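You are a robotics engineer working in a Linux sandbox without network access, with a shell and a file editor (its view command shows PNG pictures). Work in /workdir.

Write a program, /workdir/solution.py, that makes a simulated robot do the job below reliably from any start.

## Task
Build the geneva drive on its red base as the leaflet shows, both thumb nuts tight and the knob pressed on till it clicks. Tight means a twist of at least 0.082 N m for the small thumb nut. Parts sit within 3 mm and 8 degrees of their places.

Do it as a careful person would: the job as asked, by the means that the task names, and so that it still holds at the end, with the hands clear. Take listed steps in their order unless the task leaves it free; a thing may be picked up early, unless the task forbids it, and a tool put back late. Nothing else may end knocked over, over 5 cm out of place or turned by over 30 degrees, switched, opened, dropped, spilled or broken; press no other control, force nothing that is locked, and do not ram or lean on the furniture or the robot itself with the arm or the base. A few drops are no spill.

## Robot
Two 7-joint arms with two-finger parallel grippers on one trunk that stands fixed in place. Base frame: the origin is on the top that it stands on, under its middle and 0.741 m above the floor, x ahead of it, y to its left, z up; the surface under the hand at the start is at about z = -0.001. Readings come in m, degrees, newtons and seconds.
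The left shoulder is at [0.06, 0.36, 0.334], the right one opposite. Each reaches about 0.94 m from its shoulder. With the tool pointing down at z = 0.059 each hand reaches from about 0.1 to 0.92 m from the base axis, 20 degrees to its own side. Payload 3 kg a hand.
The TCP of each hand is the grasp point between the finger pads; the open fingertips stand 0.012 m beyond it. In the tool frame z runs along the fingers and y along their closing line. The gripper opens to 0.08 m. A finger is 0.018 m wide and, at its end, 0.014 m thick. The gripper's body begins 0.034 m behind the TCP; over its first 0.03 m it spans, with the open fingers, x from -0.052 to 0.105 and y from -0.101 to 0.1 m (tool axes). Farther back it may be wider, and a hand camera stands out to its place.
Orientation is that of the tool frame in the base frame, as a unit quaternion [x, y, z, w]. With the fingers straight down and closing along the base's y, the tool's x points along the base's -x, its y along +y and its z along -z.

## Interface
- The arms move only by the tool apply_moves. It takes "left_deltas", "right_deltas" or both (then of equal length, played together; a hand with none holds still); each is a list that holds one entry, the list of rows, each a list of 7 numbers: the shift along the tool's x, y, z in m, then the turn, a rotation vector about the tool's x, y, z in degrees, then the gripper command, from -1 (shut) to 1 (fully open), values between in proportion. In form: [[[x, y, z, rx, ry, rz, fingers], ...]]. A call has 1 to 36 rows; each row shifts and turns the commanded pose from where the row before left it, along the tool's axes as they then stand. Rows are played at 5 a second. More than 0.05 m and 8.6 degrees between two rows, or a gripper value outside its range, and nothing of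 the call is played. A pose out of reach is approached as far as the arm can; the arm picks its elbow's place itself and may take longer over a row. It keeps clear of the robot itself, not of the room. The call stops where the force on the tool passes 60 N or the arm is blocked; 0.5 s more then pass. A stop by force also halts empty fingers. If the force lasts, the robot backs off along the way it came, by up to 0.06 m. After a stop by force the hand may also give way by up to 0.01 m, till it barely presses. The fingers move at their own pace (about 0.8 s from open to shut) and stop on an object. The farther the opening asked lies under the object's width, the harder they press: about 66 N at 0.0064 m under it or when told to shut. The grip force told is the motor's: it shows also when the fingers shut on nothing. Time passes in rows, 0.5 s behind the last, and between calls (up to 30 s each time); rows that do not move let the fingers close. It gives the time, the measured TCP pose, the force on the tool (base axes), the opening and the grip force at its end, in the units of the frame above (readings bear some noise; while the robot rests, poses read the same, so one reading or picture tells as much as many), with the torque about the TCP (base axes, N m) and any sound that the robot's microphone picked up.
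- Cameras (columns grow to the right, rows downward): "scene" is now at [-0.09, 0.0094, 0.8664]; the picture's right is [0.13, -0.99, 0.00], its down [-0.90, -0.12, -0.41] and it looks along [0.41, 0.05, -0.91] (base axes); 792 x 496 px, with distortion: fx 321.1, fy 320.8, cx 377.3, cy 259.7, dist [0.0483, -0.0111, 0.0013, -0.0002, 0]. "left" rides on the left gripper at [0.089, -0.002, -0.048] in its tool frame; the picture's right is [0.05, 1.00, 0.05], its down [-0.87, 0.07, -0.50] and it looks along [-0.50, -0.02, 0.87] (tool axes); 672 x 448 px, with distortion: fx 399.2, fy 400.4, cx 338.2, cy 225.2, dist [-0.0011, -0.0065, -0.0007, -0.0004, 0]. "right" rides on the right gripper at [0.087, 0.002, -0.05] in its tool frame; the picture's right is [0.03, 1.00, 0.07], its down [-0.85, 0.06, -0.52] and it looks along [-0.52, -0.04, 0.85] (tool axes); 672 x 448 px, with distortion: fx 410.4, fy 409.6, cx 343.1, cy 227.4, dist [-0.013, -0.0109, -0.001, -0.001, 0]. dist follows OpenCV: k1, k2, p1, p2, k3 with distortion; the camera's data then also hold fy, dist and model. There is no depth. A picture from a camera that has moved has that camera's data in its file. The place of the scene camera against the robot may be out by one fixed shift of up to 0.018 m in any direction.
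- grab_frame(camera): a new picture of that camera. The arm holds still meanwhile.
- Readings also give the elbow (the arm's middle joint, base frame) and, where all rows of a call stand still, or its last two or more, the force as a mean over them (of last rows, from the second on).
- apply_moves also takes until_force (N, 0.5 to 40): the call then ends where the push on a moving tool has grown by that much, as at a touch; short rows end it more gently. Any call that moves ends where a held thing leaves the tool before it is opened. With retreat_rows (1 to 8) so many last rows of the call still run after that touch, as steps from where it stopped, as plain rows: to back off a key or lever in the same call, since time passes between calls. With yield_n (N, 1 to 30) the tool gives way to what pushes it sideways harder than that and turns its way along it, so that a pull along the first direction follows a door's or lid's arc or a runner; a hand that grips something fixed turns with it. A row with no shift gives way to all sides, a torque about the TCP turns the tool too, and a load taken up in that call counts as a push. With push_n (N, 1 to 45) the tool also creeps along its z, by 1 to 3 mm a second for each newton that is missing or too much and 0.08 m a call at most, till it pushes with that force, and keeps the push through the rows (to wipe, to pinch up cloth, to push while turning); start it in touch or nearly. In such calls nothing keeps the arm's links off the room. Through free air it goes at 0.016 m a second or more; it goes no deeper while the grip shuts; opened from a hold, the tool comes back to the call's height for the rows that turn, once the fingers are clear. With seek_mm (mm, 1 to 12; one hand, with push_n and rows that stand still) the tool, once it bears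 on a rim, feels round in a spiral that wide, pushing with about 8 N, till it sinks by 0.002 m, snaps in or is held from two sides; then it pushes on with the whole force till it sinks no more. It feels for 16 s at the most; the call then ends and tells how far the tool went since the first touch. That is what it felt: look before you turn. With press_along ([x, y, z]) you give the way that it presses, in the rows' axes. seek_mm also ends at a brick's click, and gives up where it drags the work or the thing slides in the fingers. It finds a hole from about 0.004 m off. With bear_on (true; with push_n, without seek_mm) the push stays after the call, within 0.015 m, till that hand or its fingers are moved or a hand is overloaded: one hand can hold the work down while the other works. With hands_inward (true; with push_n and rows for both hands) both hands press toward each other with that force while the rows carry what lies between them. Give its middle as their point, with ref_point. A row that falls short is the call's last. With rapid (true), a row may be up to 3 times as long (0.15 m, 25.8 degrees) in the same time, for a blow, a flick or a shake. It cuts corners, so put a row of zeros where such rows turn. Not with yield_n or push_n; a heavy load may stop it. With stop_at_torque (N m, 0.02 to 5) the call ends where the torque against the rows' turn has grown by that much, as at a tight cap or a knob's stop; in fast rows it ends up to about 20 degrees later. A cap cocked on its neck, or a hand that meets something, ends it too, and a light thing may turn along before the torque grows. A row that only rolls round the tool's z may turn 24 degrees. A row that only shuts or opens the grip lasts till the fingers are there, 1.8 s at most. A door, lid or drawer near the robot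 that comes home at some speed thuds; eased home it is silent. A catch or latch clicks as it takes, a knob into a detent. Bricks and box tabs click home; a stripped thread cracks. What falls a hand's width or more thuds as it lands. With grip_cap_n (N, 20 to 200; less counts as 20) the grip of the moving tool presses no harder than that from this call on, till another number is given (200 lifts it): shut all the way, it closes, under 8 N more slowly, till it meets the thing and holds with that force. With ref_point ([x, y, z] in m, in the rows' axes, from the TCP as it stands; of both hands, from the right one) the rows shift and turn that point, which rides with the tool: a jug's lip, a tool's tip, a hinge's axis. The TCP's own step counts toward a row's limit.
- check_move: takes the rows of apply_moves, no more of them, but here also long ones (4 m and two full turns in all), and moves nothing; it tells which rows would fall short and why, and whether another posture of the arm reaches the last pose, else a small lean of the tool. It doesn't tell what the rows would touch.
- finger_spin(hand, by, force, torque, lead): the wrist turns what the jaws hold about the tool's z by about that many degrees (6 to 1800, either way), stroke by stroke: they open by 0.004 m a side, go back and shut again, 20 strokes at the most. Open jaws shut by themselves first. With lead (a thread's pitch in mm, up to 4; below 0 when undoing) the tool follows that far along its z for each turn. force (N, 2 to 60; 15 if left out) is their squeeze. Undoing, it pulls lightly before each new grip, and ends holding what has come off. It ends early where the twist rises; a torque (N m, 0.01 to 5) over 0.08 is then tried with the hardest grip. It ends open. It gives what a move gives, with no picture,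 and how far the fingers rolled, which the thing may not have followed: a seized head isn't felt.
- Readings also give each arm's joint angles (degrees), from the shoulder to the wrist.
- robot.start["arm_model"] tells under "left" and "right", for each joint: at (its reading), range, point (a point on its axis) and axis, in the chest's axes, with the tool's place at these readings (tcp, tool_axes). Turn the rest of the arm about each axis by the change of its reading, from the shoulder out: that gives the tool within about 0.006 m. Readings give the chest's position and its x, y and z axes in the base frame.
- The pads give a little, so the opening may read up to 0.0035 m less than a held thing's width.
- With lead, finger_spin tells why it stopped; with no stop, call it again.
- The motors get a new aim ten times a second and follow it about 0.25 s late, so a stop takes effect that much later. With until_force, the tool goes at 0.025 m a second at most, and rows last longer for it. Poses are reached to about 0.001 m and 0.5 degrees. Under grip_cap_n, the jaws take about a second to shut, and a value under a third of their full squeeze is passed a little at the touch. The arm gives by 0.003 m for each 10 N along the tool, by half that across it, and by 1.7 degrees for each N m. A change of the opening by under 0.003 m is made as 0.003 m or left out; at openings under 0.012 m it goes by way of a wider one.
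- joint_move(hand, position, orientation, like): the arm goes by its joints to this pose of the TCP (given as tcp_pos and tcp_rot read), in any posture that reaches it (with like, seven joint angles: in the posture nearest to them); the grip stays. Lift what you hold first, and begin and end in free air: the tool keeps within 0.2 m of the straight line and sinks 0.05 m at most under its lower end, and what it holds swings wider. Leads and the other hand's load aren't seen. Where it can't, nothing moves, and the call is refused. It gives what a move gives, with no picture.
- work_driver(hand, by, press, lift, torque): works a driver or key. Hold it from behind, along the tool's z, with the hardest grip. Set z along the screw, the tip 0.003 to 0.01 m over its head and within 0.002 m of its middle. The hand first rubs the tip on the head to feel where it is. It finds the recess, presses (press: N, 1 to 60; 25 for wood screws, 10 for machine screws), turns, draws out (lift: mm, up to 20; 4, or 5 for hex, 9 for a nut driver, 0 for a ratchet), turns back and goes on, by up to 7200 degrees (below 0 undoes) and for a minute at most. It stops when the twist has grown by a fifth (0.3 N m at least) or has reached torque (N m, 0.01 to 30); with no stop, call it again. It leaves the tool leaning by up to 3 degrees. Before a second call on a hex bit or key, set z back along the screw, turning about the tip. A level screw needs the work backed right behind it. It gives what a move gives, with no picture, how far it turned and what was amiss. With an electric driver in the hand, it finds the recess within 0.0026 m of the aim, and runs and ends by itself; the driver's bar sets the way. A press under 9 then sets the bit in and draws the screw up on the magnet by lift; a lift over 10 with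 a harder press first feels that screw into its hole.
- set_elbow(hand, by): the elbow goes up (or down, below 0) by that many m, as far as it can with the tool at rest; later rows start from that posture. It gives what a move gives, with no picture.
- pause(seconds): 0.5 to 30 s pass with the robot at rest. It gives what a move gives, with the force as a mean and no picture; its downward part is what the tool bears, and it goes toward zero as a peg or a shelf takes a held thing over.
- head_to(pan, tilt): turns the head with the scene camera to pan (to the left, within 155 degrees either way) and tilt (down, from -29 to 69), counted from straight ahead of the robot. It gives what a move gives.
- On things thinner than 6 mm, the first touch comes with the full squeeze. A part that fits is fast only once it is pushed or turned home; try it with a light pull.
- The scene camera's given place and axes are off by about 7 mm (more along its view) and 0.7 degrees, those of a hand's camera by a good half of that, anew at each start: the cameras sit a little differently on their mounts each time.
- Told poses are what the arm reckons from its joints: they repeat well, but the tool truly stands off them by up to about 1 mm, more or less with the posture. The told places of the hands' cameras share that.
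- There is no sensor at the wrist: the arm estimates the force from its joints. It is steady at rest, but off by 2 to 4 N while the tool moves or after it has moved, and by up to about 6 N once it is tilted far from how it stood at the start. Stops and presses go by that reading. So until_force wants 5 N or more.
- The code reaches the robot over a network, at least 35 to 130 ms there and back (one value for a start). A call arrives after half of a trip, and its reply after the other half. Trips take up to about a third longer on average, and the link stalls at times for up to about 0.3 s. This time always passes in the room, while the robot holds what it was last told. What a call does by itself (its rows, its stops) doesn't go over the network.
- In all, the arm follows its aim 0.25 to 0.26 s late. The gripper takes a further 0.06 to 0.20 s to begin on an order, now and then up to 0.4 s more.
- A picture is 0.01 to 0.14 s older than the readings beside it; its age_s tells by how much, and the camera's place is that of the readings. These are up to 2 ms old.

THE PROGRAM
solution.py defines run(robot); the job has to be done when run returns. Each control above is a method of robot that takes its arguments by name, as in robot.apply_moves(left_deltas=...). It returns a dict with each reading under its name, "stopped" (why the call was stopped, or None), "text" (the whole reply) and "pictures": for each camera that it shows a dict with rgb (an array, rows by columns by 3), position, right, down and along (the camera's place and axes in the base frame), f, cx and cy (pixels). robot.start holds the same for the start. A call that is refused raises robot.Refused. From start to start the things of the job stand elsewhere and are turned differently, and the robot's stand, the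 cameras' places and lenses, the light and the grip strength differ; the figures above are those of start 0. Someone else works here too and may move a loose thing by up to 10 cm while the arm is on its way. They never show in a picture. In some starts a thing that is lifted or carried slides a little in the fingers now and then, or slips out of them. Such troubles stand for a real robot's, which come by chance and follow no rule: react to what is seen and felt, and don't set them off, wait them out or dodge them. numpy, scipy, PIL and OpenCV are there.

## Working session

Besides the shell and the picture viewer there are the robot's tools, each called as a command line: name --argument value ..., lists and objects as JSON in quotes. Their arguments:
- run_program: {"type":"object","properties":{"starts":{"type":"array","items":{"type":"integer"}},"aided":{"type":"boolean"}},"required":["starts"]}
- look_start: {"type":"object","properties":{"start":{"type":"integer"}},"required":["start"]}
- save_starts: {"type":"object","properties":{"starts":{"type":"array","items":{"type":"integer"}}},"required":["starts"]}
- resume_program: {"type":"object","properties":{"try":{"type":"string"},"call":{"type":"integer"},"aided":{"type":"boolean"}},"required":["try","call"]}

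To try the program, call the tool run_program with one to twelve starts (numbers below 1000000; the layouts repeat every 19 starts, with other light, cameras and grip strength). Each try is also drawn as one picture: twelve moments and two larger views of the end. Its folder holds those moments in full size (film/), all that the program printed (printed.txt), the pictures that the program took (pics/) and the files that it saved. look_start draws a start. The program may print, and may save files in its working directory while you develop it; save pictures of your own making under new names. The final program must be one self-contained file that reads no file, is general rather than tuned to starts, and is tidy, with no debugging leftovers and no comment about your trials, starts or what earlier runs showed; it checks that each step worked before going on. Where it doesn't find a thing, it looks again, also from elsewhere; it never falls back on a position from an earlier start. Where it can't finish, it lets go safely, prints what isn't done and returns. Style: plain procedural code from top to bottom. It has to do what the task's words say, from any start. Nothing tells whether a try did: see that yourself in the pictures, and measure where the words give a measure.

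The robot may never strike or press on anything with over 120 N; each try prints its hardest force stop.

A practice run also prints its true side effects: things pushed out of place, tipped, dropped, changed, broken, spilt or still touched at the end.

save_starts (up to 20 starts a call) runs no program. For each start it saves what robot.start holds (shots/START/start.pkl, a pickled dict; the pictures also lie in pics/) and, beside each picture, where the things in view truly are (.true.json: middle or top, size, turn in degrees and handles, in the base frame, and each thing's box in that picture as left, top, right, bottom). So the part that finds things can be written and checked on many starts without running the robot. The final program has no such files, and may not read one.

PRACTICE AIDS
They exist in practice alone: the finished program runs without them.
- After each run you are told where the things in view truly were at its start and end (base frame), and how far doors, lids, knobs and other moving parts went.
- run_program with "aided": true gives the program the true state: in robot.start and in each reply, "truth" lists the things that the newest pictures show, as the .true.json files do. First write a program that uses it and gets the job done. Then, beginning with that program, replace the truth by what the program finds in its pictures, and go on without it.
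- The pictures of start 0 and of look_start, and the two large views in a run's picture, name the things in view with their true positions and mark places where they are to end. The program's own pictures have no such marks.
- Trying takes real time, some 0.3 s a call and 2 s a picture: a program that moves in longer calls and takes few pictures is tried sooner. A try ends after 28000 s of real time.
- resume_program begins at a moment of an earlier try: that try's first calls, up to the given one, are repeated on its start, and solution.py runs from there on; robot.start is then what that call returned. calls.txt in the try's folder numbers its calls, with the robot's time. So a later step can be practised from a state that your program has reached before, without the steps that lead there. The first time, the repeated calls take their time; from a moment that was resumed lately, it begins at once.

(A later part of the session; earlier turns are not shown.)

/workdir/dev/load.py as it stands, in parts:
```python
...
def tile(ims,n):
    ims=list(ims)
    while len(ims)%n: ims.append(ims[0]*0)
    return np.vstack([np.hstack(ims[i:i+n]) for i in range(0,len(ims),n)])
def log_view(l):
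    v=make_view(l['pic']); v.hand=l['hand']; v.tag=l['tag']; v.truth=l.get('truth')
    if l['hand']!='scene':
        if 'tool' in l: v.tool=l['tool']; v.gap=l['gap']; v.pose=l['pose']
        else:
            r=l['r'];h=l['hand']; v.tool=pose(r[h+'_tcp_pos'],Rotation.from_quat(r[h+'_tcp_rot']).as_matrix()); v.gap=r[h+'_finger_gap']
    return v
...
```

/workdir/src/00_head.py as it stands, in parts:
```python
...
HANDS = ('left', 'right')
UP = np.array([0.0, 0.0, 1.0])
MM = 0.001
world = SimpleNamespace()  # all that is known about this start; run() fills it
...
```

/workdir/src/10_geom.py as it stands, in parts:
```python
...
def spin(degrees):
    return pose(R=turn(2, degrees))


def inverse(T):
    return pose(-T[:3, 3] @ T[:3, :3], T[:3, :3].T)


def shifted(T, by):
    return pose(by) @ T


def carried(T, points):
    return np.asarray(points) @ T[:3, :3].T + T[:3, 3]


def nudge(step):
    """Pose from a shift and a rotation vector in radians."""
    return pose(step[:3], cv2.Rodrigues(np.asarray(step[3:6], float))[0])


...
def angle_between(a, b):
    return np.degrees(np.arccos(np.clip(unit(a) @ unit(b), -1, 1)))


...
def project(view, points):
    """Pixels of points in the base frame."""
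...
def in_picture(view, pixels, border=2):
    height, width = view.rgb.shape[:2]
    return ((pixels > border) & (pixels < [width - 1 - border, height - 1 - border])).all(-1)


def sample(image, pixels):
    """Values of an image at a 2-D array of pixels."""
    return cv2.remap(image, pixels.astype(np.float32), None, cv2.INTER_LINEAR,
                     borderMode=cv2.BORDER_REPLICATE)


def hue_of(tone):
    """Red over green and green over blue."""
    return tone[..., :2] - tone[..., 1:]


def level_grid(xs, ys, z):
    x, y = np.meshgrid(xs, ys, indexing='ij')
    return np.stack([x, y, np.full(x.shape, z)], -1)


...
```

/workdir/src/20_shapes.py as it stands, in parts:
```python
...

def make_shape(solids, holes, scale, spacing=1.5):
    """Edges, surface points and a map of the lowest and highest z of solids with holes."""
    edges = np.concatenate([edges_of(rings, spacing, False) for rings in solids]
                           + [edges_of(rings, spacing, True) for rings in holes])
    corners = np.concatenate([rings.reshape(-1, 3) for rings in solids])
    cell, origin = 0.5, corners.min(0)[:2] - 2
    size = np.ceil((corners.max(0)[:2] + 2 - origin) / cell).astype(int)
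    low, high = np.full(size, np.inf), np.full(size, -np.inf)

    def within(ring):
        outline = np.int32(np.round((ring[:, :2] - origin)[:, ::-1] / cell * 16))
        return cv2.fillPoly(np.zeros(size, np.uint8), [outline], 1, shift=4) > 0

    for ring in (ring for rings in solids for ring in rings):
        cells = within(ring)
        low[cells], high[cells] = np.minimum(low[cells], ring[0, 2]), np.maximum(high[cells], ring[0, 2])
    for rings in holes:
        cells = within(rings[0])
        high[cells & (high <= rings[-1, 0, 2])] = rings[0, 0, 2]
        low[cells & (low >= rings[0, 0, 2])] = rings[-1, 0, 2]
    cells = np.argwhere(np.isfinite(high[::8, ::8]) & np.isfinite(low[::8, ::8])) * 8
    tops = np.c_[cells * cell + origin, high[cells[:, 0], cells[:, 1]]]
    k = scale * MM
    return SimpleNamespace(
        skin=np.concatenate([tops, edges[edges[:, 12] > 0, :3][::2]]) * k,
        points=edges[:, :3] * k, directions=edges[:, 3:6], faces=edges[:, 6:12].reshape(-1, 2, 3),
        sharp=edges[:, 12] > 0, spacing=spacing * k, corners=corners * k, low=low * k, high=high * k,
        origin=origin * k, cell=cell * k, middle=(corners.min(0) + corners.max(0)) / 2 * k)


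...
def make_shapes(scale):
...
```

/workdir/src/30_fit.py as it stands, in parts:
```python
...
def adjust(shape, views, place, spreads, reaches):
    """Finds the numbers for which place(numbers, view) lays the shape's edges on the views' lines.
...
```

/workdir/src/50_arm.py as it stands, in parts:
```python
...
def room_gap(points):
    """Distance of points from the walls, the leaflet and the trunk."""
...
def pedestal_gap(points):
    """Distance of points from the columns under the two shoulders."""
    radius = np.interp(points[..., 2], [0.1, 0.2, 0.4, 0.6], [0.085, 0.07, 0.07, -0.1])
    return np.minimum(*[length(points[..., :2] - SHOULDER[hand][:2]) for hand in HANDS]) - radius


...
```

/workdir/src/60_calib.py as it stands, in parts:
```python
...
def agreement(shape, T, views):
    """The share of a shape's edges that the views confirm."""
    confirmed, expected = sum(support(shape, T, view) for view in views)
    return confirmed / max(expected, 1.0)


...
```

run_program --starts '[39,42,45,46,48,49,52,54,55,56]' --aided true

```text
start 39: the program ran to its end; ended at 125 s after 101 calls; force stops 0; side effects: none; picture: runs/013_start39/film.png
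truly, at the start (base frame, m): model base middle [0.358, 0.011, 0.032], turned -93.0 degrees; short collar middle [0.252, 0.249, 0.01], turned -133.0 degrees; tall collar middle [0.174, 0.226, 0.016], turned -81.0 degrees; drive arm middle [0.385, 0.181, 0.025], turned -153.0 degrees; drive pin middle [0.208, 0.175, 0.009], turned -2.0 degrees; lock cam middle [0.202, 0.339, 0.015], turned -160.0 degrees; star wheel middle [0.288, -0.213, 0.014], turned 98.0 degrees; blue crank middle [0.419, -0.226, 0.014], turned 171.0 degrees; small thumb nut middle [0.422, -0.275, 0.013], turned -167.0 degrees; small thumb nut middle [0.411, -0.179, 0.013], turned 35.0 degrees; crank knob middle [0.501, -0.303, 0.013], turned -154.0 degrees; geneva drive leaflet middle [0.597, 0.045, 0.123], turned -74.0 degrees; cam board middle [0.273, 0.257, -0.003], turned -78.0 degrees; star board middle [0.385, -0.281, -0.003], turned -66.0 degrees
truly, at the end (base frame, m): model base middle [0.358, 0.011, 0.032], turned -93.0 degrees; short collar middle [0.252, 0.249, 0.01], turned -133.0 degrees; tall collar middle [0.174, 0.226, 0.016], turned -81.0 degrees; drive pin middle [0.208, 0.175, 0.009], turned -2.0 degrees; lock cam middle [0.202, 0.339, 0.015], turned -160.0 degrees; star wheel middle [0.288, -0.213, 0.014], turned 98.0 degrees; blue crank middle [0.419, -0.226, 0.014], turned 171.0 degrees; small thumb nut middle [0.422, -0.275, 0.013], turned -167.0 degrees; small thumb nut middle [0.411, -0.179, 0.013], turned 35.0 degrees; crank knob middle [0.501, -0.303, 0.013], turned -154.0 degrees; star board middle [0.385, -0.281, -0.003], turned -66.0 degrees; geneva drive leaflet middle [0.597, 0.045, 0.123], turned -74.0 degrees
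True [359.15  11.2   -8.54] -92.8
True [358.46  11.02  -8.68] -93.0
REFUSED right [60.7, 25.6, 13.1, 126.7, -11.5, 28.6, -177.4] [42.8, 43.8, 30.4, 113.1, -38.3, 3.6, -181.0] [0.01]
done 124.9 5.418345679

start 42: the program ran to its end; ended at 134 s after 107 calls; force stops 0; side effects: none; picture: runs/013_start42/film.png
truly, at the start (base frame, m): model base middle [0.286, 0.069, 0.03], turned -134.0 degrees; short collar middle [0.181, 0.298, 0.011], turned 12.0 degrees; tall collar middle [0.175, 0.231, 0.004], turned -102.0 degrees; drive arm middle [0.32, 0.245, 0.024], turned 129.0 degrees; drive pin middle [0.264, 0.192, 0.005], turned 91.0 degrees; lock cam middle [0.252, 0.413, 0.014], turned 50.0 degrees; star wheel middle [0.296, -0.166, 0.014], turned 125.0 degrees; blue crank middle [0.482, -0.169, 0.014], turned 91.0 degrees; small thumb nut middle [0.285, -0.264, 0.004], turned -146.0 degrees; small thumb nut middle [0.442, -0.257, 0.013], turned 170.0 degrees; crank knob middle [0.387, -0.262, 0.014], turned 21.0 degrees; geneva drive leaflet middle [0.534, 0.204, 0.126], turned -76.0 degrees; star board middle [0.4, -0.223, -0.001], turned -79.0 degrees
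truly, at the end (base frame, m): model base middle [0.286, 0.069, 0.03], turned -134.0 degrees; short collar middle [0.181, 0.298, 0.011], turned 12.0 degrees; tall collar middle [0.175, 0.231, 0.004], turned -102.0 degrees; drive arm middle [0.32, 0.245, 0.024], turned 129.0 degrees; drive pin middle [0.264, 0.192, 0.005], turned 91.0 degrees; lock cam middle [0.252, 0.413, 0.014], turned 50.0 degrees; star wheel middle [0.296, -0.166, 0.014], turned 125.0 degrees; small thumb nut middle [0.285, -0.264, 0.004], turned -146.0 degrees; small thumb nut middle [0.442, -0.257, 0.013], turned 170.0 degrees; crank knob middle [0.387, -0.262, 0.014], turned 21.0 degrees; star board middle [0.4, -0.223, -0.001], turned -79.0 degrees
True [285.87  69.27  -6.54] -133.4
True [285.7   69.57  -6.74] -133.5
done 134.2 5.963195345

start 45: the program ran to its end; ended at 141 s after 113 calls; force stops 0; side effects: none; picture: runs/013_start45/film.png
truly, at the start (base frame, m): model base middle [0.313, 0.089, 0.036], turned 81.0 degrees; short collar middle [0.293, 0.455, 0.009], turned -2.0 degrees; tall collar middle [0.225, 0.319, 0.009], turned 150.0 degrees; drive arm middle [0.286, 0.259, 0.029], turned -136.0 degrees; drive pin middle [0.452, 0.23, 0.01], turned 146.0 degrees; lock cam middle [0.454, 0.382, 0.02], turned 27.0 degrees; star wheel middle [0.231, -0.203, 0.019], turned -62.0 degrees; blue crank middle [0.415, -0.156, 0.019], turned 111.0 degrees; small thumb nut middle [0.431, -0.289, 0.018], turned 109.0 degrees; small thumb nut middle [0.313, -0.26, 0.018], turned -106.0 degrees; crank knob middle [0.222, -0.296, 0.007], turned -117.0 degrees; geneva drive leaflet middle [0.59, 0.013, 0.13], turned -85.0 degrees; cam board middle [0.353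, 0.339, 0.004], turned -89.0 degrees; star board middle [0.345, -0.239, 0.004], turned -67.0 degrees
truly, at the end (base frame, m): model base middle [0.313, 0.089, 0.036], turned 81.0 degrees; short collar middle [0.293, 0.455, 0.009], turned -2.0 degrees; tall collar middle [0.225, 0.319, 0.009], turned 150.0 degrees; drive arm middle [0.286, 0.259, 0.029], turned -136.0 degrees; drive pin middle [0.452, 0.23, 0.01], turned 146.0 degrees; lock cam middle [0.454, 0.382, 0.02], turned 27.0 degrees; star wheel middle [0.231, -0.203, 0.019], turned -62.0 degrees; blue crank middle [0.415, -0.156, 0.019], turned 111.0 degrees; small thumb nut middle [0.431, -0.289, 0.018], turned 109.0 degrees; small thumb nut middle [0.313, -0.26, 0.018], turned -106.0 degrees; crank knob middle [0.222, -0.296, 0.007], turned -117.0 degrees; star board middle [0.345, -0.239, 0.004], turned -67.0 degrees
True [313.12  87.64  -3.71] 81.2
True [313.15  88.52  -2.17] 81.2
REFUSED left [31.2, 41.0, 30.9, 96.7, -33.9, 52.0, -180.7] [39.2, 51.2, 42.4, 95.1, -42.6, 51.0, -181.0] [0.01]
done 140.7 5.177637956

start 46: the program ran to its end; ended at 142 s after 106 calls; force stops 0; side effects: none; picture: runs/013_start46/film.png
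truly, at the start (base frame, m): model base middle [0.281, -0.081, 0.033], turned 24.0 degrees; short collar middle [0.252, 0.209, 0.014], turned 48.0 degrees; tall collar middle [0.222, 0.315, 0.008], turned 21.0 degrees; drive arm middle [0.328, 0.11, 0.015], turned -166.0 degrees; drive pin middle [0.366, 0.335, 0.008], turned -16.0 degrees; lock cam middle [0.38, 0.204, 0.018], turned 37.0 degrees; star wheel middle [0.27, -0.236, 0.017], turned -131.0 degrees; blue crank middle [0.4, -0.279, 0.017], turned 141.0 degrees; small thumb nut middle [0.345, -0.408, 0.016], turned -137.0 degrees; small thumb nut middle [0.404, -0.403, 0.016], turned 13.0 degrees; crank knob middle [0.367, -0.212, 0.005], turned 172.0 degrees; geneva drive leaflet middle [0.607, -0.071, 0.129], turned -84.0 degrees; star board middle [0.369, -0.321, 0.002], turned -89.0 degrees; cam board middle [0.304, 0.22, 0.002], turned -84.0 degrees
truly, at the end (base frame, m): model base middle [0.281, -0.081, 0.033], turned 24.0 degrees; short collar middle [0.252, 0.209, 0.014], turned 48.0 degrees; tall collar middle [0.222, 0.315, 0.008], turned 21.0 degrees; drive arm middle [0.328, 0.11, 0.015], turned -166.0 degrees; drive pin middle [0.366, 0.335, 0.008], turned -16.0 degrees; lock cam middle [0.38, 0.204, 0.018], turned 37.0 degrees; star wheel middle [0.27, -0.236, 0.017], turned -131.0 degrees; blue crank middle [0.4, -0.279, 0.017], turned 141.0 degrees; small thumb nut middle [0.345, -0.408, 0.016], turned -137.0 degrees; small thumb nut middle [0.404, -0.403, 0.016], turned 13.0 degrees; crank knob middle [0.367, -0.212, 0.005], turned 172.0 degrees; star board middle [0.369, -0.321, 0.002], turned -89.0 degrees; geneva drive leaflet middle [0.607, -0.071, 0.129], turned -84.0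 degrees; cam board middle [0.304, 0.22, 0.002], turned -84.0 degrees
True [280.29 -81.25  -3.46] 24.3
True [280.32 -80.94  -2.89] 24.2
done 142.1 5.390277742

start 48: the program ran to its end; ended at 155 s after 112 calls; force stops 0; side effects: none; picture: runs/013_start48/film.png
truly, at the start (base frame, m): model base middle [0.245, -0.003, 0.033], turned 173.0 degrees; short collar middle [0.374, 0.224, 0.013], turned -85.0 degrees; tall collar middle [0.209, 0.229, 0.019], turned -80.0 degrees; drive arm middle [0.234, 0.415, 0.022], turned -58.0 degrees; lock cam middle [0.318, 0.294, 0.018], turned 66.0 degrees; star wheel middle [0.223, -0.17, 0.017], turned -20.0 degrees; blue crank middle [0.192, -0.285, 0.012], turned -109.0 degrees; small thumb nut middle [0.388, -0.155, 0.016], turned 58.0 degrees; small thumb nut middle [0.332, -0.295, 0.016], turned 72.0 degrees; crank knob middle [0.252, -0.276, 0.016], turned -163.0 degrees; geneva drive leaflet middle [0.563, 0.009, 0.128], turned -89.0 degrees; cam board middle [0.312, 0.296, 0.002], turned -90.0 degrees; star board middle [0.309, -0.245, 0.002], turned -88.0 degrees
truly, at the end (base frame, m): model base middle [0.245, -0.003, 0.033], turned 173.0 degrees; short collar middle [0.374, 0.224, 0.013], turned -85.0 degrees; tall collar middle [0.209, 0.229, 0.019], turned -80.0 degrees; drive arm middle [0.234, 0.415, 0.022], turned -58.0 degrees; lock cam middle [0.318, 0.294, 0.018], turned 66.0 degrees; star wheel middle [0.223, -0.17, 0.017], turned -20.0 degrees; blue crank middle [0.192, -0.285, 0.012], turned -109.0 degrees; small thumb nut middle [0.388, -0.155, 0.016], turned 58.0 degrees; small thumb nut middle [0.332, -0.295, 0.016], turned 72.0 degrees; crank knob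 middle [0.252, -0.276, 0.016], turned -163.0 degrees; star board middle [0.309, -0.245, 0.002], turned -88.0 degrees; geneva drive leaflet middle [0.563, 0.009, 0.128], turned -89.0 degrees
True [245.32  -2.77  -4.11] 172.6
True [245.09  -2.71  -4.84] 172.6
done 155.4 5.628659016

start 49: the program ran to its end; ended at 142 s after 106 calls; force stops 0; side effects: none; picture: runs/013_start49/film.png
truly, at the start (base frame, m): model base middle [0.24, 0.114, 0.035], turned 169.0 degrees; short collar middle [0.441, 0.394, 0.014], turned 154.0 degrees; tall collar middle [0.295, -0.188, 0.019], turned 107.0 degrees; drive arm middle [0.433, 0.449, 0.028], turned 169.0 degrees; drive pin middle [0.243, 0.346, 0.008], turned 153.0 degrees; lock cam middle [0.328, -0.114, 0.019], turned -153.0 degrees; star wheel middle [0.305, 0.434, 0.018], turned -158.0 degrees; blue crank middle [0.4, 0.317, 0.018], turned 159.0 degrees; small thumb nut middle [0.151, -0.242, 0.016], turned 55.0 degrees; small thumb nut middle [0.224, -0.051, 0.016], turned 125.0 degrees; crank knob middle [0.261, -0.075, 0.017], turned 69.0 degrees; geneva drive leaflet middle [0.545, 0.036, 0.128], turned -110.0 degrees; star board middle [0.362, 0.366, 0.001], turned -89.0 degrees; cam board middle [0.222, -0.146, 0.001], turned -91.0 degrees
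truly, at the end (base frame, m): model base middle [0.24, 0.114, 0.035], turned 169.0 degrees; short collar middle [0.441, 0.394, 0.014], turned 154.0 degrees; tall collar middle [0.295, -0.188, 0.019], turned 107.0 degrees; drive arm middle [0.433, 0.449, 0.028], turned 169.0 degrees; drive pin middle [0.243, 0.346, 0.008], turned 153.0 degrees; lock cam middle [0.328, -0.114, 0.019], turned -153.0 degrees; star wheel middle [0.305, 0.434, 0.018], turned -158.0 degrees; blue crank middle [0.4, 0.317, 0.018], turned 159.0 degrees; small thumb nut middle [0.151, -0.242, 0.016], turned 55.0 degrees; small thumb nut middle [0.224, -0.051, 0.016], turned 125.0 degrees; crank knob middle [0.261, -0.075, 0.017], turned 69.0 degrees; cam board middle [0.222, -0.146, 0.001], turned -91.0 degrees; geneva drive leaflet middle [0.545, 0.036, 0.128], turned -110.0 degrees
True [239.76 114.06  -4.55] 168.5
True [239.99 113.2   -4.64] 168.5
done 141.3 5.353249022

start 52: the program ran to its end; ended at 126 s after 98 calls; force stops 0; side effects: none; picture: runs/013_start52/film.png
truly, at the start (base frame, m): model base middle [0.282, -0.105, 0.029], turned -77.0 degrees; short collar middle [0.246, 0.154, 0.009], turned -40.0 degrees; tall collar middle [0.214, 0.197, 0.015], turned -3.0 degrees; drive arm middle [0.201, 0.284, 0.02], turned -109.0 degrees; drive pin middle [0.159, 0.085, 0.009], turned -14.0 degrees; lock cam middle [0.254, 0.101, 0.014], turned -9.0 degrees; star wheel middle [0.288, -0.307, 0.013], turned -97.0 degrees; blue crank middle [0.468, -0.363, 0.013], turned -7.0 degrees; small thumb nut middle [0.329, -0.446, 0.012], turned 145.0 degrees; small thumb nut middle [0.346, -0.246, 0.012], turned 102.0 degrees; crank knob middle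 [0.312, -0.393, 0.012], turned 54.0 degrees; geneva drive leaflet middle [0.563, -0.035, 0.125], turned -85.0 degrees; star board middle [0.348, -0.336, -0.002], turned -62.0 degrees
truly, at the end (base frame, m): model base middle [0.282, -0.105, 0.029], turned -77.0 degrees; short collar middle [0.246, 0.154, 0.009], turned -40.0 degrees; tall collar middle [0.214, 0.197, 0.015], turned -3.0 degrees; drive arm middle [0.201, 0.284, 0.02], turned -109.0 degrees; drive pin middle [0.159, 0.085, 0.009], turned -14.0 degrees; lock cam middle [0.254, 0.101, 0.014], turned -9.0 degrees; star wheel middle [0.288, -0.307, 0.013], turned -97.0 degrees; blue crank middle [0.468, -0.363, 0.013], turned -7.0 degrees; small thumb nut middle [0.329, -0.446, 0.012], turned 145.0 degrees; small thumb nut middle [0.346, -0.246, 0.012], turned 102.0 degrees; crank knob middle [0.312, -0.393, 0.012], turned 54.0 degrees; star board middle [0.348, -0.336, -0.002], turned -62.0 degrees; geneva drive leaflet middle [0.563, -0.035, 0.125], turned -85.0 degrees
True [ 282.66 -104.56   -7.57] -77.0
True [ 282.86 -104.47   -8.02] -77.4
done 125.5 5.493829929

start 54: the program ran to its end; ended at 107 s after 90 calls; force stops 0; side effects: none; picture: runs/013_start54/film.png
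truly, at the start (base frame, m): model base middle [0.29, 0.026, 0.029], turned 158.0 degrees; short collar middle [0.482, 0.17, 0.009], turned -132.0 degrees; tall collar middle [0.396, 0.208, 0.014], turned -35.0 degrees; drive arm middle [0.311, 0.218, 0.022], turned 149.0 degrees; drive pin middle [0.432, 0.382, 0.003], turned -9.0 degrees; lock cam middle [0.518, 0.257, 0.014], turned -164.0 degrees; star wheel middle [0.264, -0.166, 0.013], turned -69.0 degrees; blue crank middle [0.424, -0.172, 0.009], turned -126.0 degrees; small thumb nut middle [0.395, -0.238, 0.011], turned -150.0 degrees; small thumb nut middle [0.376, -0.317, 0.011], turned 147.0 degrees; crank knob middle [0.322, -0.271, 0.012], turned -63.0 degrees; geneva drive leaflet middle [0.605, -0.024, 0.123], turned -104.0 degrees; cam board middle [0.415, 0.242, -0.003], turned -102.0 degrees; star board middle [0.292, -0.25, -0.003], turned -100.0 degrees
truly, at the end (base frame, m): model base middle [0.29, 0.026, 0.029], turned 158.0 degrees; star wheel middle [0.264, -0.166, 0.013], turned -69.0 degrees; blue crank middle [0.424, -0.172, 0.009], turned -126.0 degrees; small thumb nut middle [0.395, -0.238, 0.011], turned -150.0 degrees; small thumb nut middle [0.376, -0.317, 0.011], turned 147.0 degrees; crank knob middle [0.322, -0.271, 0.012], turned -63.0 degrees; star board middle [0.292, -0.25, -0.003], turned -100.0 degrees; geneva drive leaflet middle [0.605, -0.024, 0.123], turned -104.0 degrees
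True [289.42  26.46  -9.67] 158.0
True [289.42  25.91  -9.9 ] 158.1
done 107.1 5.018943693

start 55: the program ran to its end; ended at 119 s after 98 calls; force stops 0; side effects: none; picture: runs/013_start55/film.png
truly, at the start (base frame, m): model base middle [0.348, 0.019, 0.03], turned 174.0 degrees; short collar middle [0.372, -0.274, 0.009], turned -120.0 degrees; tall collar middle [0.368, 0.365, 0.015], turned 162.0 degrees; drive arm middle [0.255, 0.304, 0.023], turned -16.0 degrees; drive pin middle [0.363, 0.209, 0.003], turned -156.0 degrees; lock cam middle [0.264, 0.376, 0.014], turned 110.0 degrees; star wheel middle [0.336, -0.151, 0.013], turned -84.0 degrees; blue crank middle [0.411, -0.164, 0.013], turned -74.0 degrees; small thumb nut middle [0.201, -0.27, 0.003], turned 84.0 degrees; small thumb nut middle [0.317, 0.408, 0.011], turned 10.0 degrees; crank knob middle [0.446, -0.285, 0.012], turned -38.0 degrees; geneva drive leaflet middle [0.62, 0.01, 0.123], turned -94.0 degrees; star board middle [0.348, -0.211, -0.003], turned -98.0 degrees; cam board middle [0.35, 0.347, -0.003], turned -86.0 degrees
truly, at the end (base frame, m): model base middle [0.348, 0.019, 0.03], turned 174.0 degrees; short collar middle [0.372, -0.274, 0.009], turned -120.0 degrees; drive arm middle [0.255, 0.304, 0.023], turned -16.0 degrees; lock cam middle [0.264, 0.376, 0.014], turned 110.0 degrees; star wheel middle [0.336, -0.151, 0.013], turned -84.0 degrees; blue crank middle [0.411, -0.164, 0.013], turned -74.0 degrees; small thumb nut middle [0.201, -0.27, 0.003], turned 84.0 degrees; crank knob middle [0.446, -0.285, 0.012], turned -38.0 degrees; star board middle [0.348, -0.211, -0.003], turned -98.0 degrees; geneva drive leaflet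 middle [0.62, 0.01, 0.123], turned -94.0 degrees
True [346.97  19.35 -10.81] 174.1
True [347.67  18.64  -9.04] 173.9
done 119.3 5.289471503

start 56: the program ran to its end; ended at 6 s after 3 calls; force stops 0; side effects: none; picture: runs/013_start56/film.png
truly, at the start (base frame, m): model base middle [0.267, 0.106, 0.033], turned -76.0 degrees; short collar middle [0.282, -0.086, 0.012], turned 10.0 degrees; tall collar middle [0.211, -0.235, 0.017], turned -21.0 degrees; drive arm middle [0.226, -0.162, 0.026], turned 59.0 degrees; drive pin middle [0.392, -0.258, 0.018], turned 126.0 degrees; lock cam middle [0.354, -0.121, 0.017], turned -118.0 degrees; star wheel middle [0.289, 0.389, 0.016], turned -12.0 degrees; blue crank middle [0.386, 0.426, 0.016], turned -14.0 degrees; small thumb nut middle [0.387, 0.379, 0.014], turned 71.0 degrees; small thumb nut middle [0.419, -0.206, 0.006], turned 85.0 degrees; crank knob middle [0.268, -0.268, 0.015], turned -33.0 degrees; geneva drive leaflet middle [0.583, 0.193, 0.126], turned -89.0 degrees; star board middle [0.336, 0.356, -0.001], turned -95.0 degrees; cam board middle [0.289, -0.173, -0.001], turned -95.0 degrees
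truly, at the end (base frame, m): model base middle [0.267, 0.106, 0.033], turned -76.0 degrees; short collar middle [0.282, -0.086, 0.012], turned 10.0 degrees; tall collar middle [0.211, -0.235, 0.017], turned -21.0 degrees; drive arm middle [0.226, -0.162, 0.026], turned 59.0 degrees; drive pin middle [0.392, -0.258, 0.018], turned 126.0 degrees; lock cam middle [0.354, -0.121, 0.017], turned -118.0 degrees; star wheel middle [0.289, 0.389, 0.016], turned -12.0 degrees; blue crank middle [0.386, 0.426, 0.016], turned -14.0 degrees; small thumb nut middle [0.387, 0.379, 0.014], turned 71.0 degrees; small thumb nut middle [0.419, -0.206, 0.006], turned 85.0 degrees; crank knob middle [0.268, -0.268, 0.015], turned -33.0 degrees
REFUSED right [-3.8, -22.3, 2.2, 115.9, -0.3, 86.5, -24.0] [-20.0, -55.0, 0.0, 120.0, 0.0, 115.0, -65.0] [0.06]
Traceback (most recent call last):
  File "solution.py", line 872, in run
    main(robot)
    ~~~~^^^^^^^
  File "solution.py", line 912, in main
    TT = begin(robot)
  File "solution.py", line 861, in begin
    for h in HANDS: park(h)
                    ~~~~^^^
  File "solution.py", line 711, in park
    travel(hand, world.parked[hand])
    ~~~~~~^^^^^^^^^^^^^^^^^^^^^^^^^^
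  File "solution.py", line 702, in travel
    reply = command('joint_move', hand=hand, position=p.tolist(), like=q.tolist(),
  File "solution.py", line 880, in command
    return _command(name, **kw)
  File "solution.py", line 648, in command
    raise Trouble(f'{name} was refused: {refusal}') from None
<run_path>.Trouble: joint_move was refused: it found no way there; nothing moved
```

```bash
cd /workdir && python3 dev/t7.py 013 | grep -v '^ok'
```

```text
start39 right [  43   44   30  113  -38    4 -181] other 0.070 (13,1) self 0.340 (10,3) ped 0.012 (16 z 0.15 y 0.26) trunk 0.087 (10) | start 0.030
start45 left [  39   51   42   95  -43   51 -181] other 0.037 (11,0) self 0.367 (11,3) ped 0.015 (15 z 0.14 y -0.28) trunk 0.117 (4) | start 0.153Traceback (most recent call last):
  File "/workdir/dev/t7.py", line 11, in <module>
    vars(world).update(pickle.load(open(d+'/world.pkl','rb')))
                                   ~~~~^^^^^^^^^^^^^^^^^^^^^
FileNotFoundError: [Errno 2] No such file or directory: '/workdir/runs/013_start56/world.pkl'
```

```bash
cd /workdir && cat >> dev/load.py <<'E'
def load_run(d):
    vars(world).update(pickle.load(open(d+'/world.pkl','rb')))
    world.shapes=make_shapes(world.scale)
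    return pickle.load(open(d+'/log.pkl','rb'))
DATA=[d for d in sorted(glob.glob('/workdir/runs/01[23]_start*')) if not d.endswith('56')]
KIND={'blue crank':'crank','small thumb nut':'nut','crank knob':'knob','model base':'base'}
E
cat > /tmp/a.py <<'E'
exec(open('/workdir/dev/load.py').read())
ims=[]
for d in DATA[:12]:
    L=load_run(d); S=[l for l in L if l['tag']=='survey']
    print(d,[(l['hand'][0],round(angle_between(l['pose'][:3,2],-UP))) for l in S])
    ims+=[cv2.resize(S[i]['pic']['rgb'][:,:,::-1],(448,299),interpolation=cv2.INTER_AREA) for i in (1,)]
cv2.imwrite('/workdir/dev/a.png',tile(ims,3))
E
python3 /tmp/a.py
```

```text
/workdir/runs/012_start38 [('l', 6), ('l', 6), ('l', 6), ('l', 6), ('l', 6), ('l', 6), ('r', 7), ('r', 7)]
/workdir/runs/012_start41 [('l', 12), ('l', 12), ('l', 12), ('l', 12), ('r', 10), ('r', 10), ('r', 10), ('r', 10)]
/workdir/runs/012_start43 [('l', 5), ('l', 5), ('l', 5), ('l', 10), ('r', 11), ('r', 11), ('r', 11), ('r', 11)]
/workdir/runs/013_start39 [('l', 9), ('l', 9), ('l', 8), ('l', 7), ('r', 12), ('r', 12), ('r', 12), ('r', 12)]
/workdir/runs/013_start42 [('l', 10), ('l', 10), ('l', 10), ('l', 6), ('r', 12), ('r', 12), ('r', 12), ('r', 12)]
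/workdir/runs/013_start45 [('l', 9), ('l', 9), ('l', 9), ('l', 9), ('l', 9), ('l', 9), ('l', 9), ('l', 9)]
/workdir/runs/013_start46 [('l', 6), ('l', 6), ('l', 6), ('l', 6), ('r', 11), ('r', 11), ('r', 11), ('r', 11)]
/workdir/runs/013_start48 [('l', 11), ('l', 11), ('l', 11), ('l', 11), ('r', 10), ('r', 11), ('r', 11), ('r', 11)]
/workdir/runs/013_start49 [('l', 12), ('l', 12), ('l', 12), ('l', 12), ('l', 12), ('l', 12), ('l', 27), ('l', 12)]
/workdir/runs/013_start52 [('l', 13), ('l', 13), ('l', 13), ('l', 2), ('r', 5), ('r', 5), ('r', 5), ('r', 5)]
/workdir/runs/013_start54 [('l', 5), ('l', 5), ('l', 5), ('l', 5), ('l', 5), ('l', 5), ('l', 5), ('l', 5)]
/workdir/runs/013_start55 [('l', 8), ('l', 8), ('l', 8), ('l', 8), ('r', 11), ('r', 11), ('r', 11), ('r', 11)]
```

View /workdir/dev/a.png

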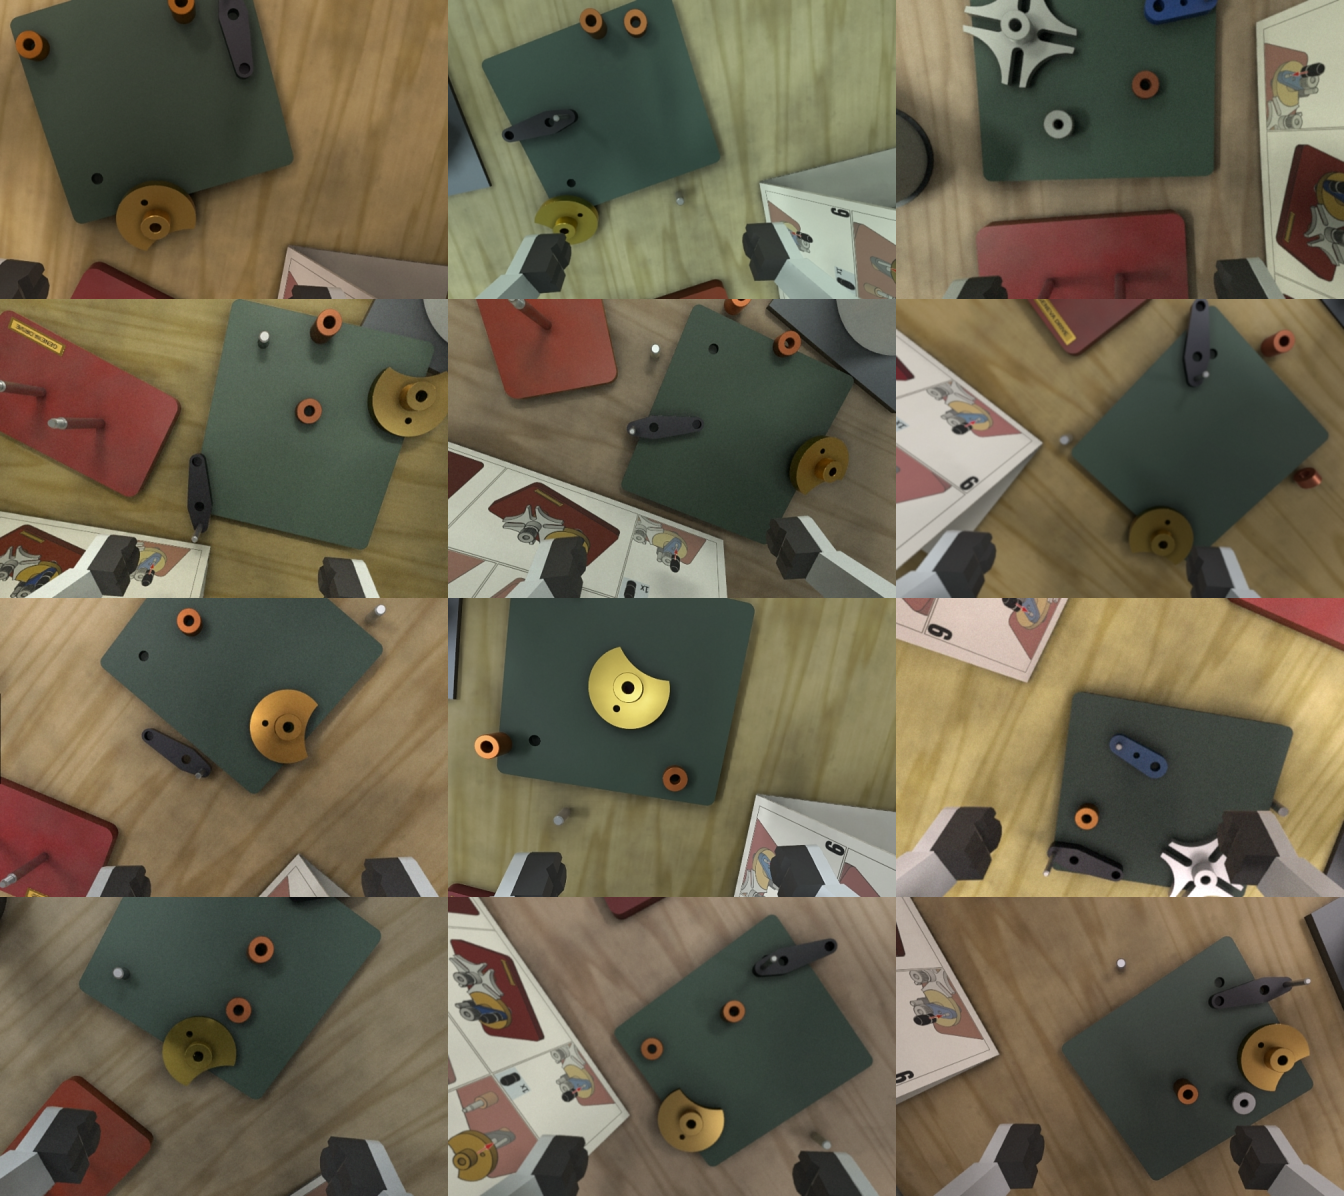

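```bash
cd /workdir && python3 - <<'E'
p='src/20_shapes.py'; s=open(p).read()
old=s[s.index("    cells = np.argwhere(np.isfinite(high[::8"):s.index("        points=edges[:, :3] * k")]
new='''    cells = np.argwhere(ndimage.binary_erosion(high > low, iterations=2)[::2, ::2]) * 2
    bottoms, tops = (np.c_[cells * cell + origin, z[cells[:, 0], cells[:, 1]]] for z in (low, high))
    k = scale * MM
    return SimpleNamespace(
        skin=thinned(np.concatenate([edges[:, :3], tops]), 2 * spacing) * k,
        core=thinned(np.linspace(bottoms + UP, tops - UP, 9).reshape(-1, 3), 2.5 * spacing) * k,
'''
s=s.replace(old,new)
s=s.replace('''def make_shape(solids''','''def thinned(points, spacing):
    return points[np.unique(np.rint(points / spacing) @ [1e6, 1e3, 1], return_index=True)[1]]


def make_shape(solids''')
s=s.replace('"""Edges, surface points and a map','"""Edges, points on the skin and in the core, and a map')
open(p,'w').write(s)
E
cat > dev/t8.py <<'E'
exec(open('/workdir/dev/load.py').read())
# joint calibration, boards, colours
out={}
for d in DATA:
    L=load_run(d); t0=time.time()
    views=[log_view(l) for l in L if l['tag']=='']
    start,shape,scale=world.base,world.shapes['base'],world.scale
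    def place(n,view):
        own=n[2:11] if view.hand=='left' else n[11:]
        view.pose=view.told@nudge(own[3:])
        return shifted(start,[own[0],own[1],n[0]])@spin(np.degrees(own[2]))@np.diag([1+n[1]]*3+[1])
    n=adjust(shape,views,place,[0.01,0.03]+([0.01,0.01,0.1]+[0.004]*3+[0.008]*3)*2,(24,24,16,12,8,6,4,3,2,2))
    ag=[agreement(shape,place(n,v),[v]) for v in views]
    tb=[t for t in views[0].truth if t['name']=='model base'][0]
    world.mount_error={'left':nudge(n[5:11]),'right':nudge(n[14:])}
    world.scale=scale*(1+n[1]); world.base=shifted(start,[(n[2]+n[11])/2,(n[3]+n[12])/2,n[0]])@spin(np.degrees(n[4]+n[13])/2); world.table=world.base[2,3]
    print(d[-2:],round(min(ag),2),round(world.table*1000,1),round((tb['centre'][2]-0.03885*world.scale)*1000,1),tb['foot_top_z'],round(world.scale,4),tb['size'],(n[2:5]-n[11:14])*1000,round(time.time()-t0,1))
    world.grey={}
    for h in HANDS:
        hs=[]
        for v in views:
            if v.hand==h:
                g=level_grid(*[np.arange(c-0.15,c+0.15,0.01) for c in world.base[:2,3]],world.table)
                px=project(v,g); hue=sample(hue_of(v.tone),px)
                ok=in_picture(v,px)&(room_gap(g)>0.01)&(pedestal_gap(g)>0.07)
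                for T,half in [(world.base,(0.115,0.075))]+[(b,(0.13,0.13)) for b in world.boards]:
                    ok&=(np.abs(carried(inverse(T),g)[...,:2])>half).any(-1)
                hs.append(hue[ok])
        world.grey[h]=np.median(np.concatenate(hs),0)-world.wood
    print('    ',world.wood,world.grey, [np.median(x,0).round(2) for x in hs if len(x)])
    pickle.dump({k:v for k,v in vars(world).items() if k!='shapes'},open(d+'/world2.pkl','wb'))
E
python3 dev/t8.py
```

```text
38 0.71 -0.7 -0.6 [-0.001, 0.079] 1.0187 [0.204, 0.122, 0.079] [0.011 0.142 4.746] 0.8
     [0.137 0.257] {'left': array([0.065, 0.146], dtype=float32), 'right': array([-0.049,  0.058], dtype=float32)} [array([0.09, 0.31], dtype=float32), array([0.09, 0.32], dtype=float32), array([0.09, 0.32], dtype=float32), array([0.09, 0.32], dtype=float32), array([0.08, 0.3 ], dtype=float32)]
41 0.67 -4.2 -3.3 [-0.004, 0.073] 0.986 [0.197, 0.118, 0.077] [-0.364  0.23  -1.382] 0.7
     [0.068 0.213] {'left': array([-0.094,  0.071], dtype=float32), 'right': array([-0.048,  0.055], dtype=float32)} [array([0.02, 0.26], dtype=float32), array([0.03, 0.28], dtype=float32), array([0.02, 0.27], dtype=float32), array([0.02, 0.27], dtype=float32), array([0.02, 0.25], dtype=float32)]
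43 0.72 -1.5 -0.7 [-0.001, 0.082] 1.0731 [0.215, 0.129, 0.083] [-0.535  0.369  3.219] 0.6
     [0.129 0.1  ] {'left': array([-0.026,  0.135], dtype=float32), 'right': array([0.022, 0.08 ], dtype=float32)} [array([0.15, 0.18], dtype=float32), array([0.15, 0.17], dtype=float32), array([0.15, 0.18], dtype=float32), array([0.16, 0.19], dtype=float32), array([0.15, 0.18], dtype=float32)]
39 0.78 -8.6 -9.3 [-0.009, 0.074] 1.0638 [0.213, 0.128, 0.083] [-0.696 -0.178 -3.314] 0.6
     [0.129 0.344] {'left': array([-0.01 ,  0.111], dtype=float32), 'right': array([0.039, 0.1  ], dtype=float32)} [array([0.16, 0.44], dtype=float32), array([0.16, 0.42], dtype=float32), array([0.17, 0.46], dtype=float32), array([0.17, 0.45], dtype=float32), array([0.17, 0.45], dtype=float32)]
42 0.69 -6.7 -7.1 [-0.007, 0.068] 0.9562 [0.191, 0.115, 0.074] [-0.186  0.307 -1.738] 0.6
     [0.119 0.155] {'left': array([-0.025,  0.08 ], dtype=float32), 'right': array([-0.005,  0.116], dtype=float32)} [array([0.11, 0.27], dtype=float32), array([0.11, 0.27], dtype=float32), array([0.12, 0.27], dtype=float32), array([0.12, 0.27], dtype=float32), array([0.12, 0.28], dtype=float32)]
45 0.57 -2.4 -2.1 [-0.002, 0.074] 0.9801 [0.196, 0.118, 0.076] [0.087 0.785 2.595] 0.6
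     [0.11  0.331] {'left': array([0.027, 0.04 ], dtype=float32), 'right': array([-0.039,  0.029], dtype=float32)} [array([0.07, 0.35], dtype=float32), array([0.07, 0.35], dtype=float32), array([0.07, 0.36], dtype=float32), array([0.07, 0.37], dtype=float32), array([0.08, 0.37], dtype=float32)]
46 0.66 -3.3 -3.1 [-0.003, 0.069] 0.9298 [0.186, 0.111, 0.072] [ 0.004  0.314 -1.064] 0.6
     [0.106 0.289] {'left': array([0.05 , 0.013], dtype=float32), 'right': array([-0.033, -0.015], dtype=float32)} [array([0.07, 0.27], dtype=float32), array([0.07, 0.26], dtype=float32), array([0.07, 0.27], dtype=float32), array([0.08, 0.28], dtype=float32), array([0.08, 0.28], dtype=float32)]
48 0.76 -4.3 -4.5 [-0.004, 0.071] 0.9656 [0.193, 0.116, 0.075] [-0.243  0.061 -0.099] 0.6
     [0.089 0.278] {'left': array([-0.03 ,  0.056], dtype=float32), 'right': array([-0.01 ,  0.016], dtype=float32)} [array([0.08, 0.3 ], dtype=float32), array([0.08, 0.3 ], dtype=float32), array([0.08, 0.29], dtype=float32), array([0.08, 0.29], dtype=float32), array([0.08, 0.28], dtype=float32)]
49 0.74 -4.6 -4.9 [-0.005, 0.075] 1.0272 [0.205, 0.123, 0.08] [ 0.216 -0.867  1.25 ] 0.6
     [0.044 0.355] {'left': array([0.09 , 0.061], dtype=float32), 'right': array([0.017, 0.139], dtype=float32)} [array([0.06, 0.5 ], dtype=float32), array([0.06, 0.51], dtype=float32), array([0.06, 0.49], dtype=float32), array([0.06, 0.5 ], dtype=float32), array([0.06, 0.47], dtype=float32)]
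52 0.61 -7.9 -8.2 [-0.008, 0.066] 0.9563 [0.191, 0.115, 0.074] [ 0.222  0.096 -7.191] 0.6
     [0.119 0.185] {'left': array([-0.031,  0.013], dtype=float32), 'right': array([ 0.022, -0.013], dtype=float32)} [array([0.14, 0.17], dtype=float32), array([0.14, 0.16], dtype=float32), array([0.14, 0.17], dtype=float32), array([0.14, 0.18], dtype=float32), array([0.14, 0.18], dtype=float32)]
54 0.7 -9.8 -9.6 [-0.009, 0.068] 0.9946 [0.199, 0.119, 0.077] [ 0.006 -0.548  1.368] 0.6
     [0.166 0.153] {'left': array([-0.036,  0.015], dtype=float32), 'right': array([-0.02 ,  0.039], dtype=float32)} [array([0.15, 0.19], dtype=float32), array([0.14, 0.18], dtype=float32), array([0.15, 0.19], dtype=float32), array([0.15, 0.19], dtype=float32), array([0.15, 0.2 ], dtype=float32)]
55 0.65 -9.4 -9.6 [-0.01, 0.07] 1.0197 [0.205, 0.123, 0.08] [ 0.659 -0.62  -5.326] 0.6
     [0.142 0.282] {'left': array([0.05 , 0.007], dtype=float32), 'right': array([0.047, 0.028], dtype=float32)} [array([0.18, 0.3 ], dtype=float32), array([0.18, 0.3 ], dtype=float32), array([0.19, 0.31], dtype=float32), array([0.2 , 0.32], dtype=float32), array([0.19, 0.31], dtype=float32)]
```

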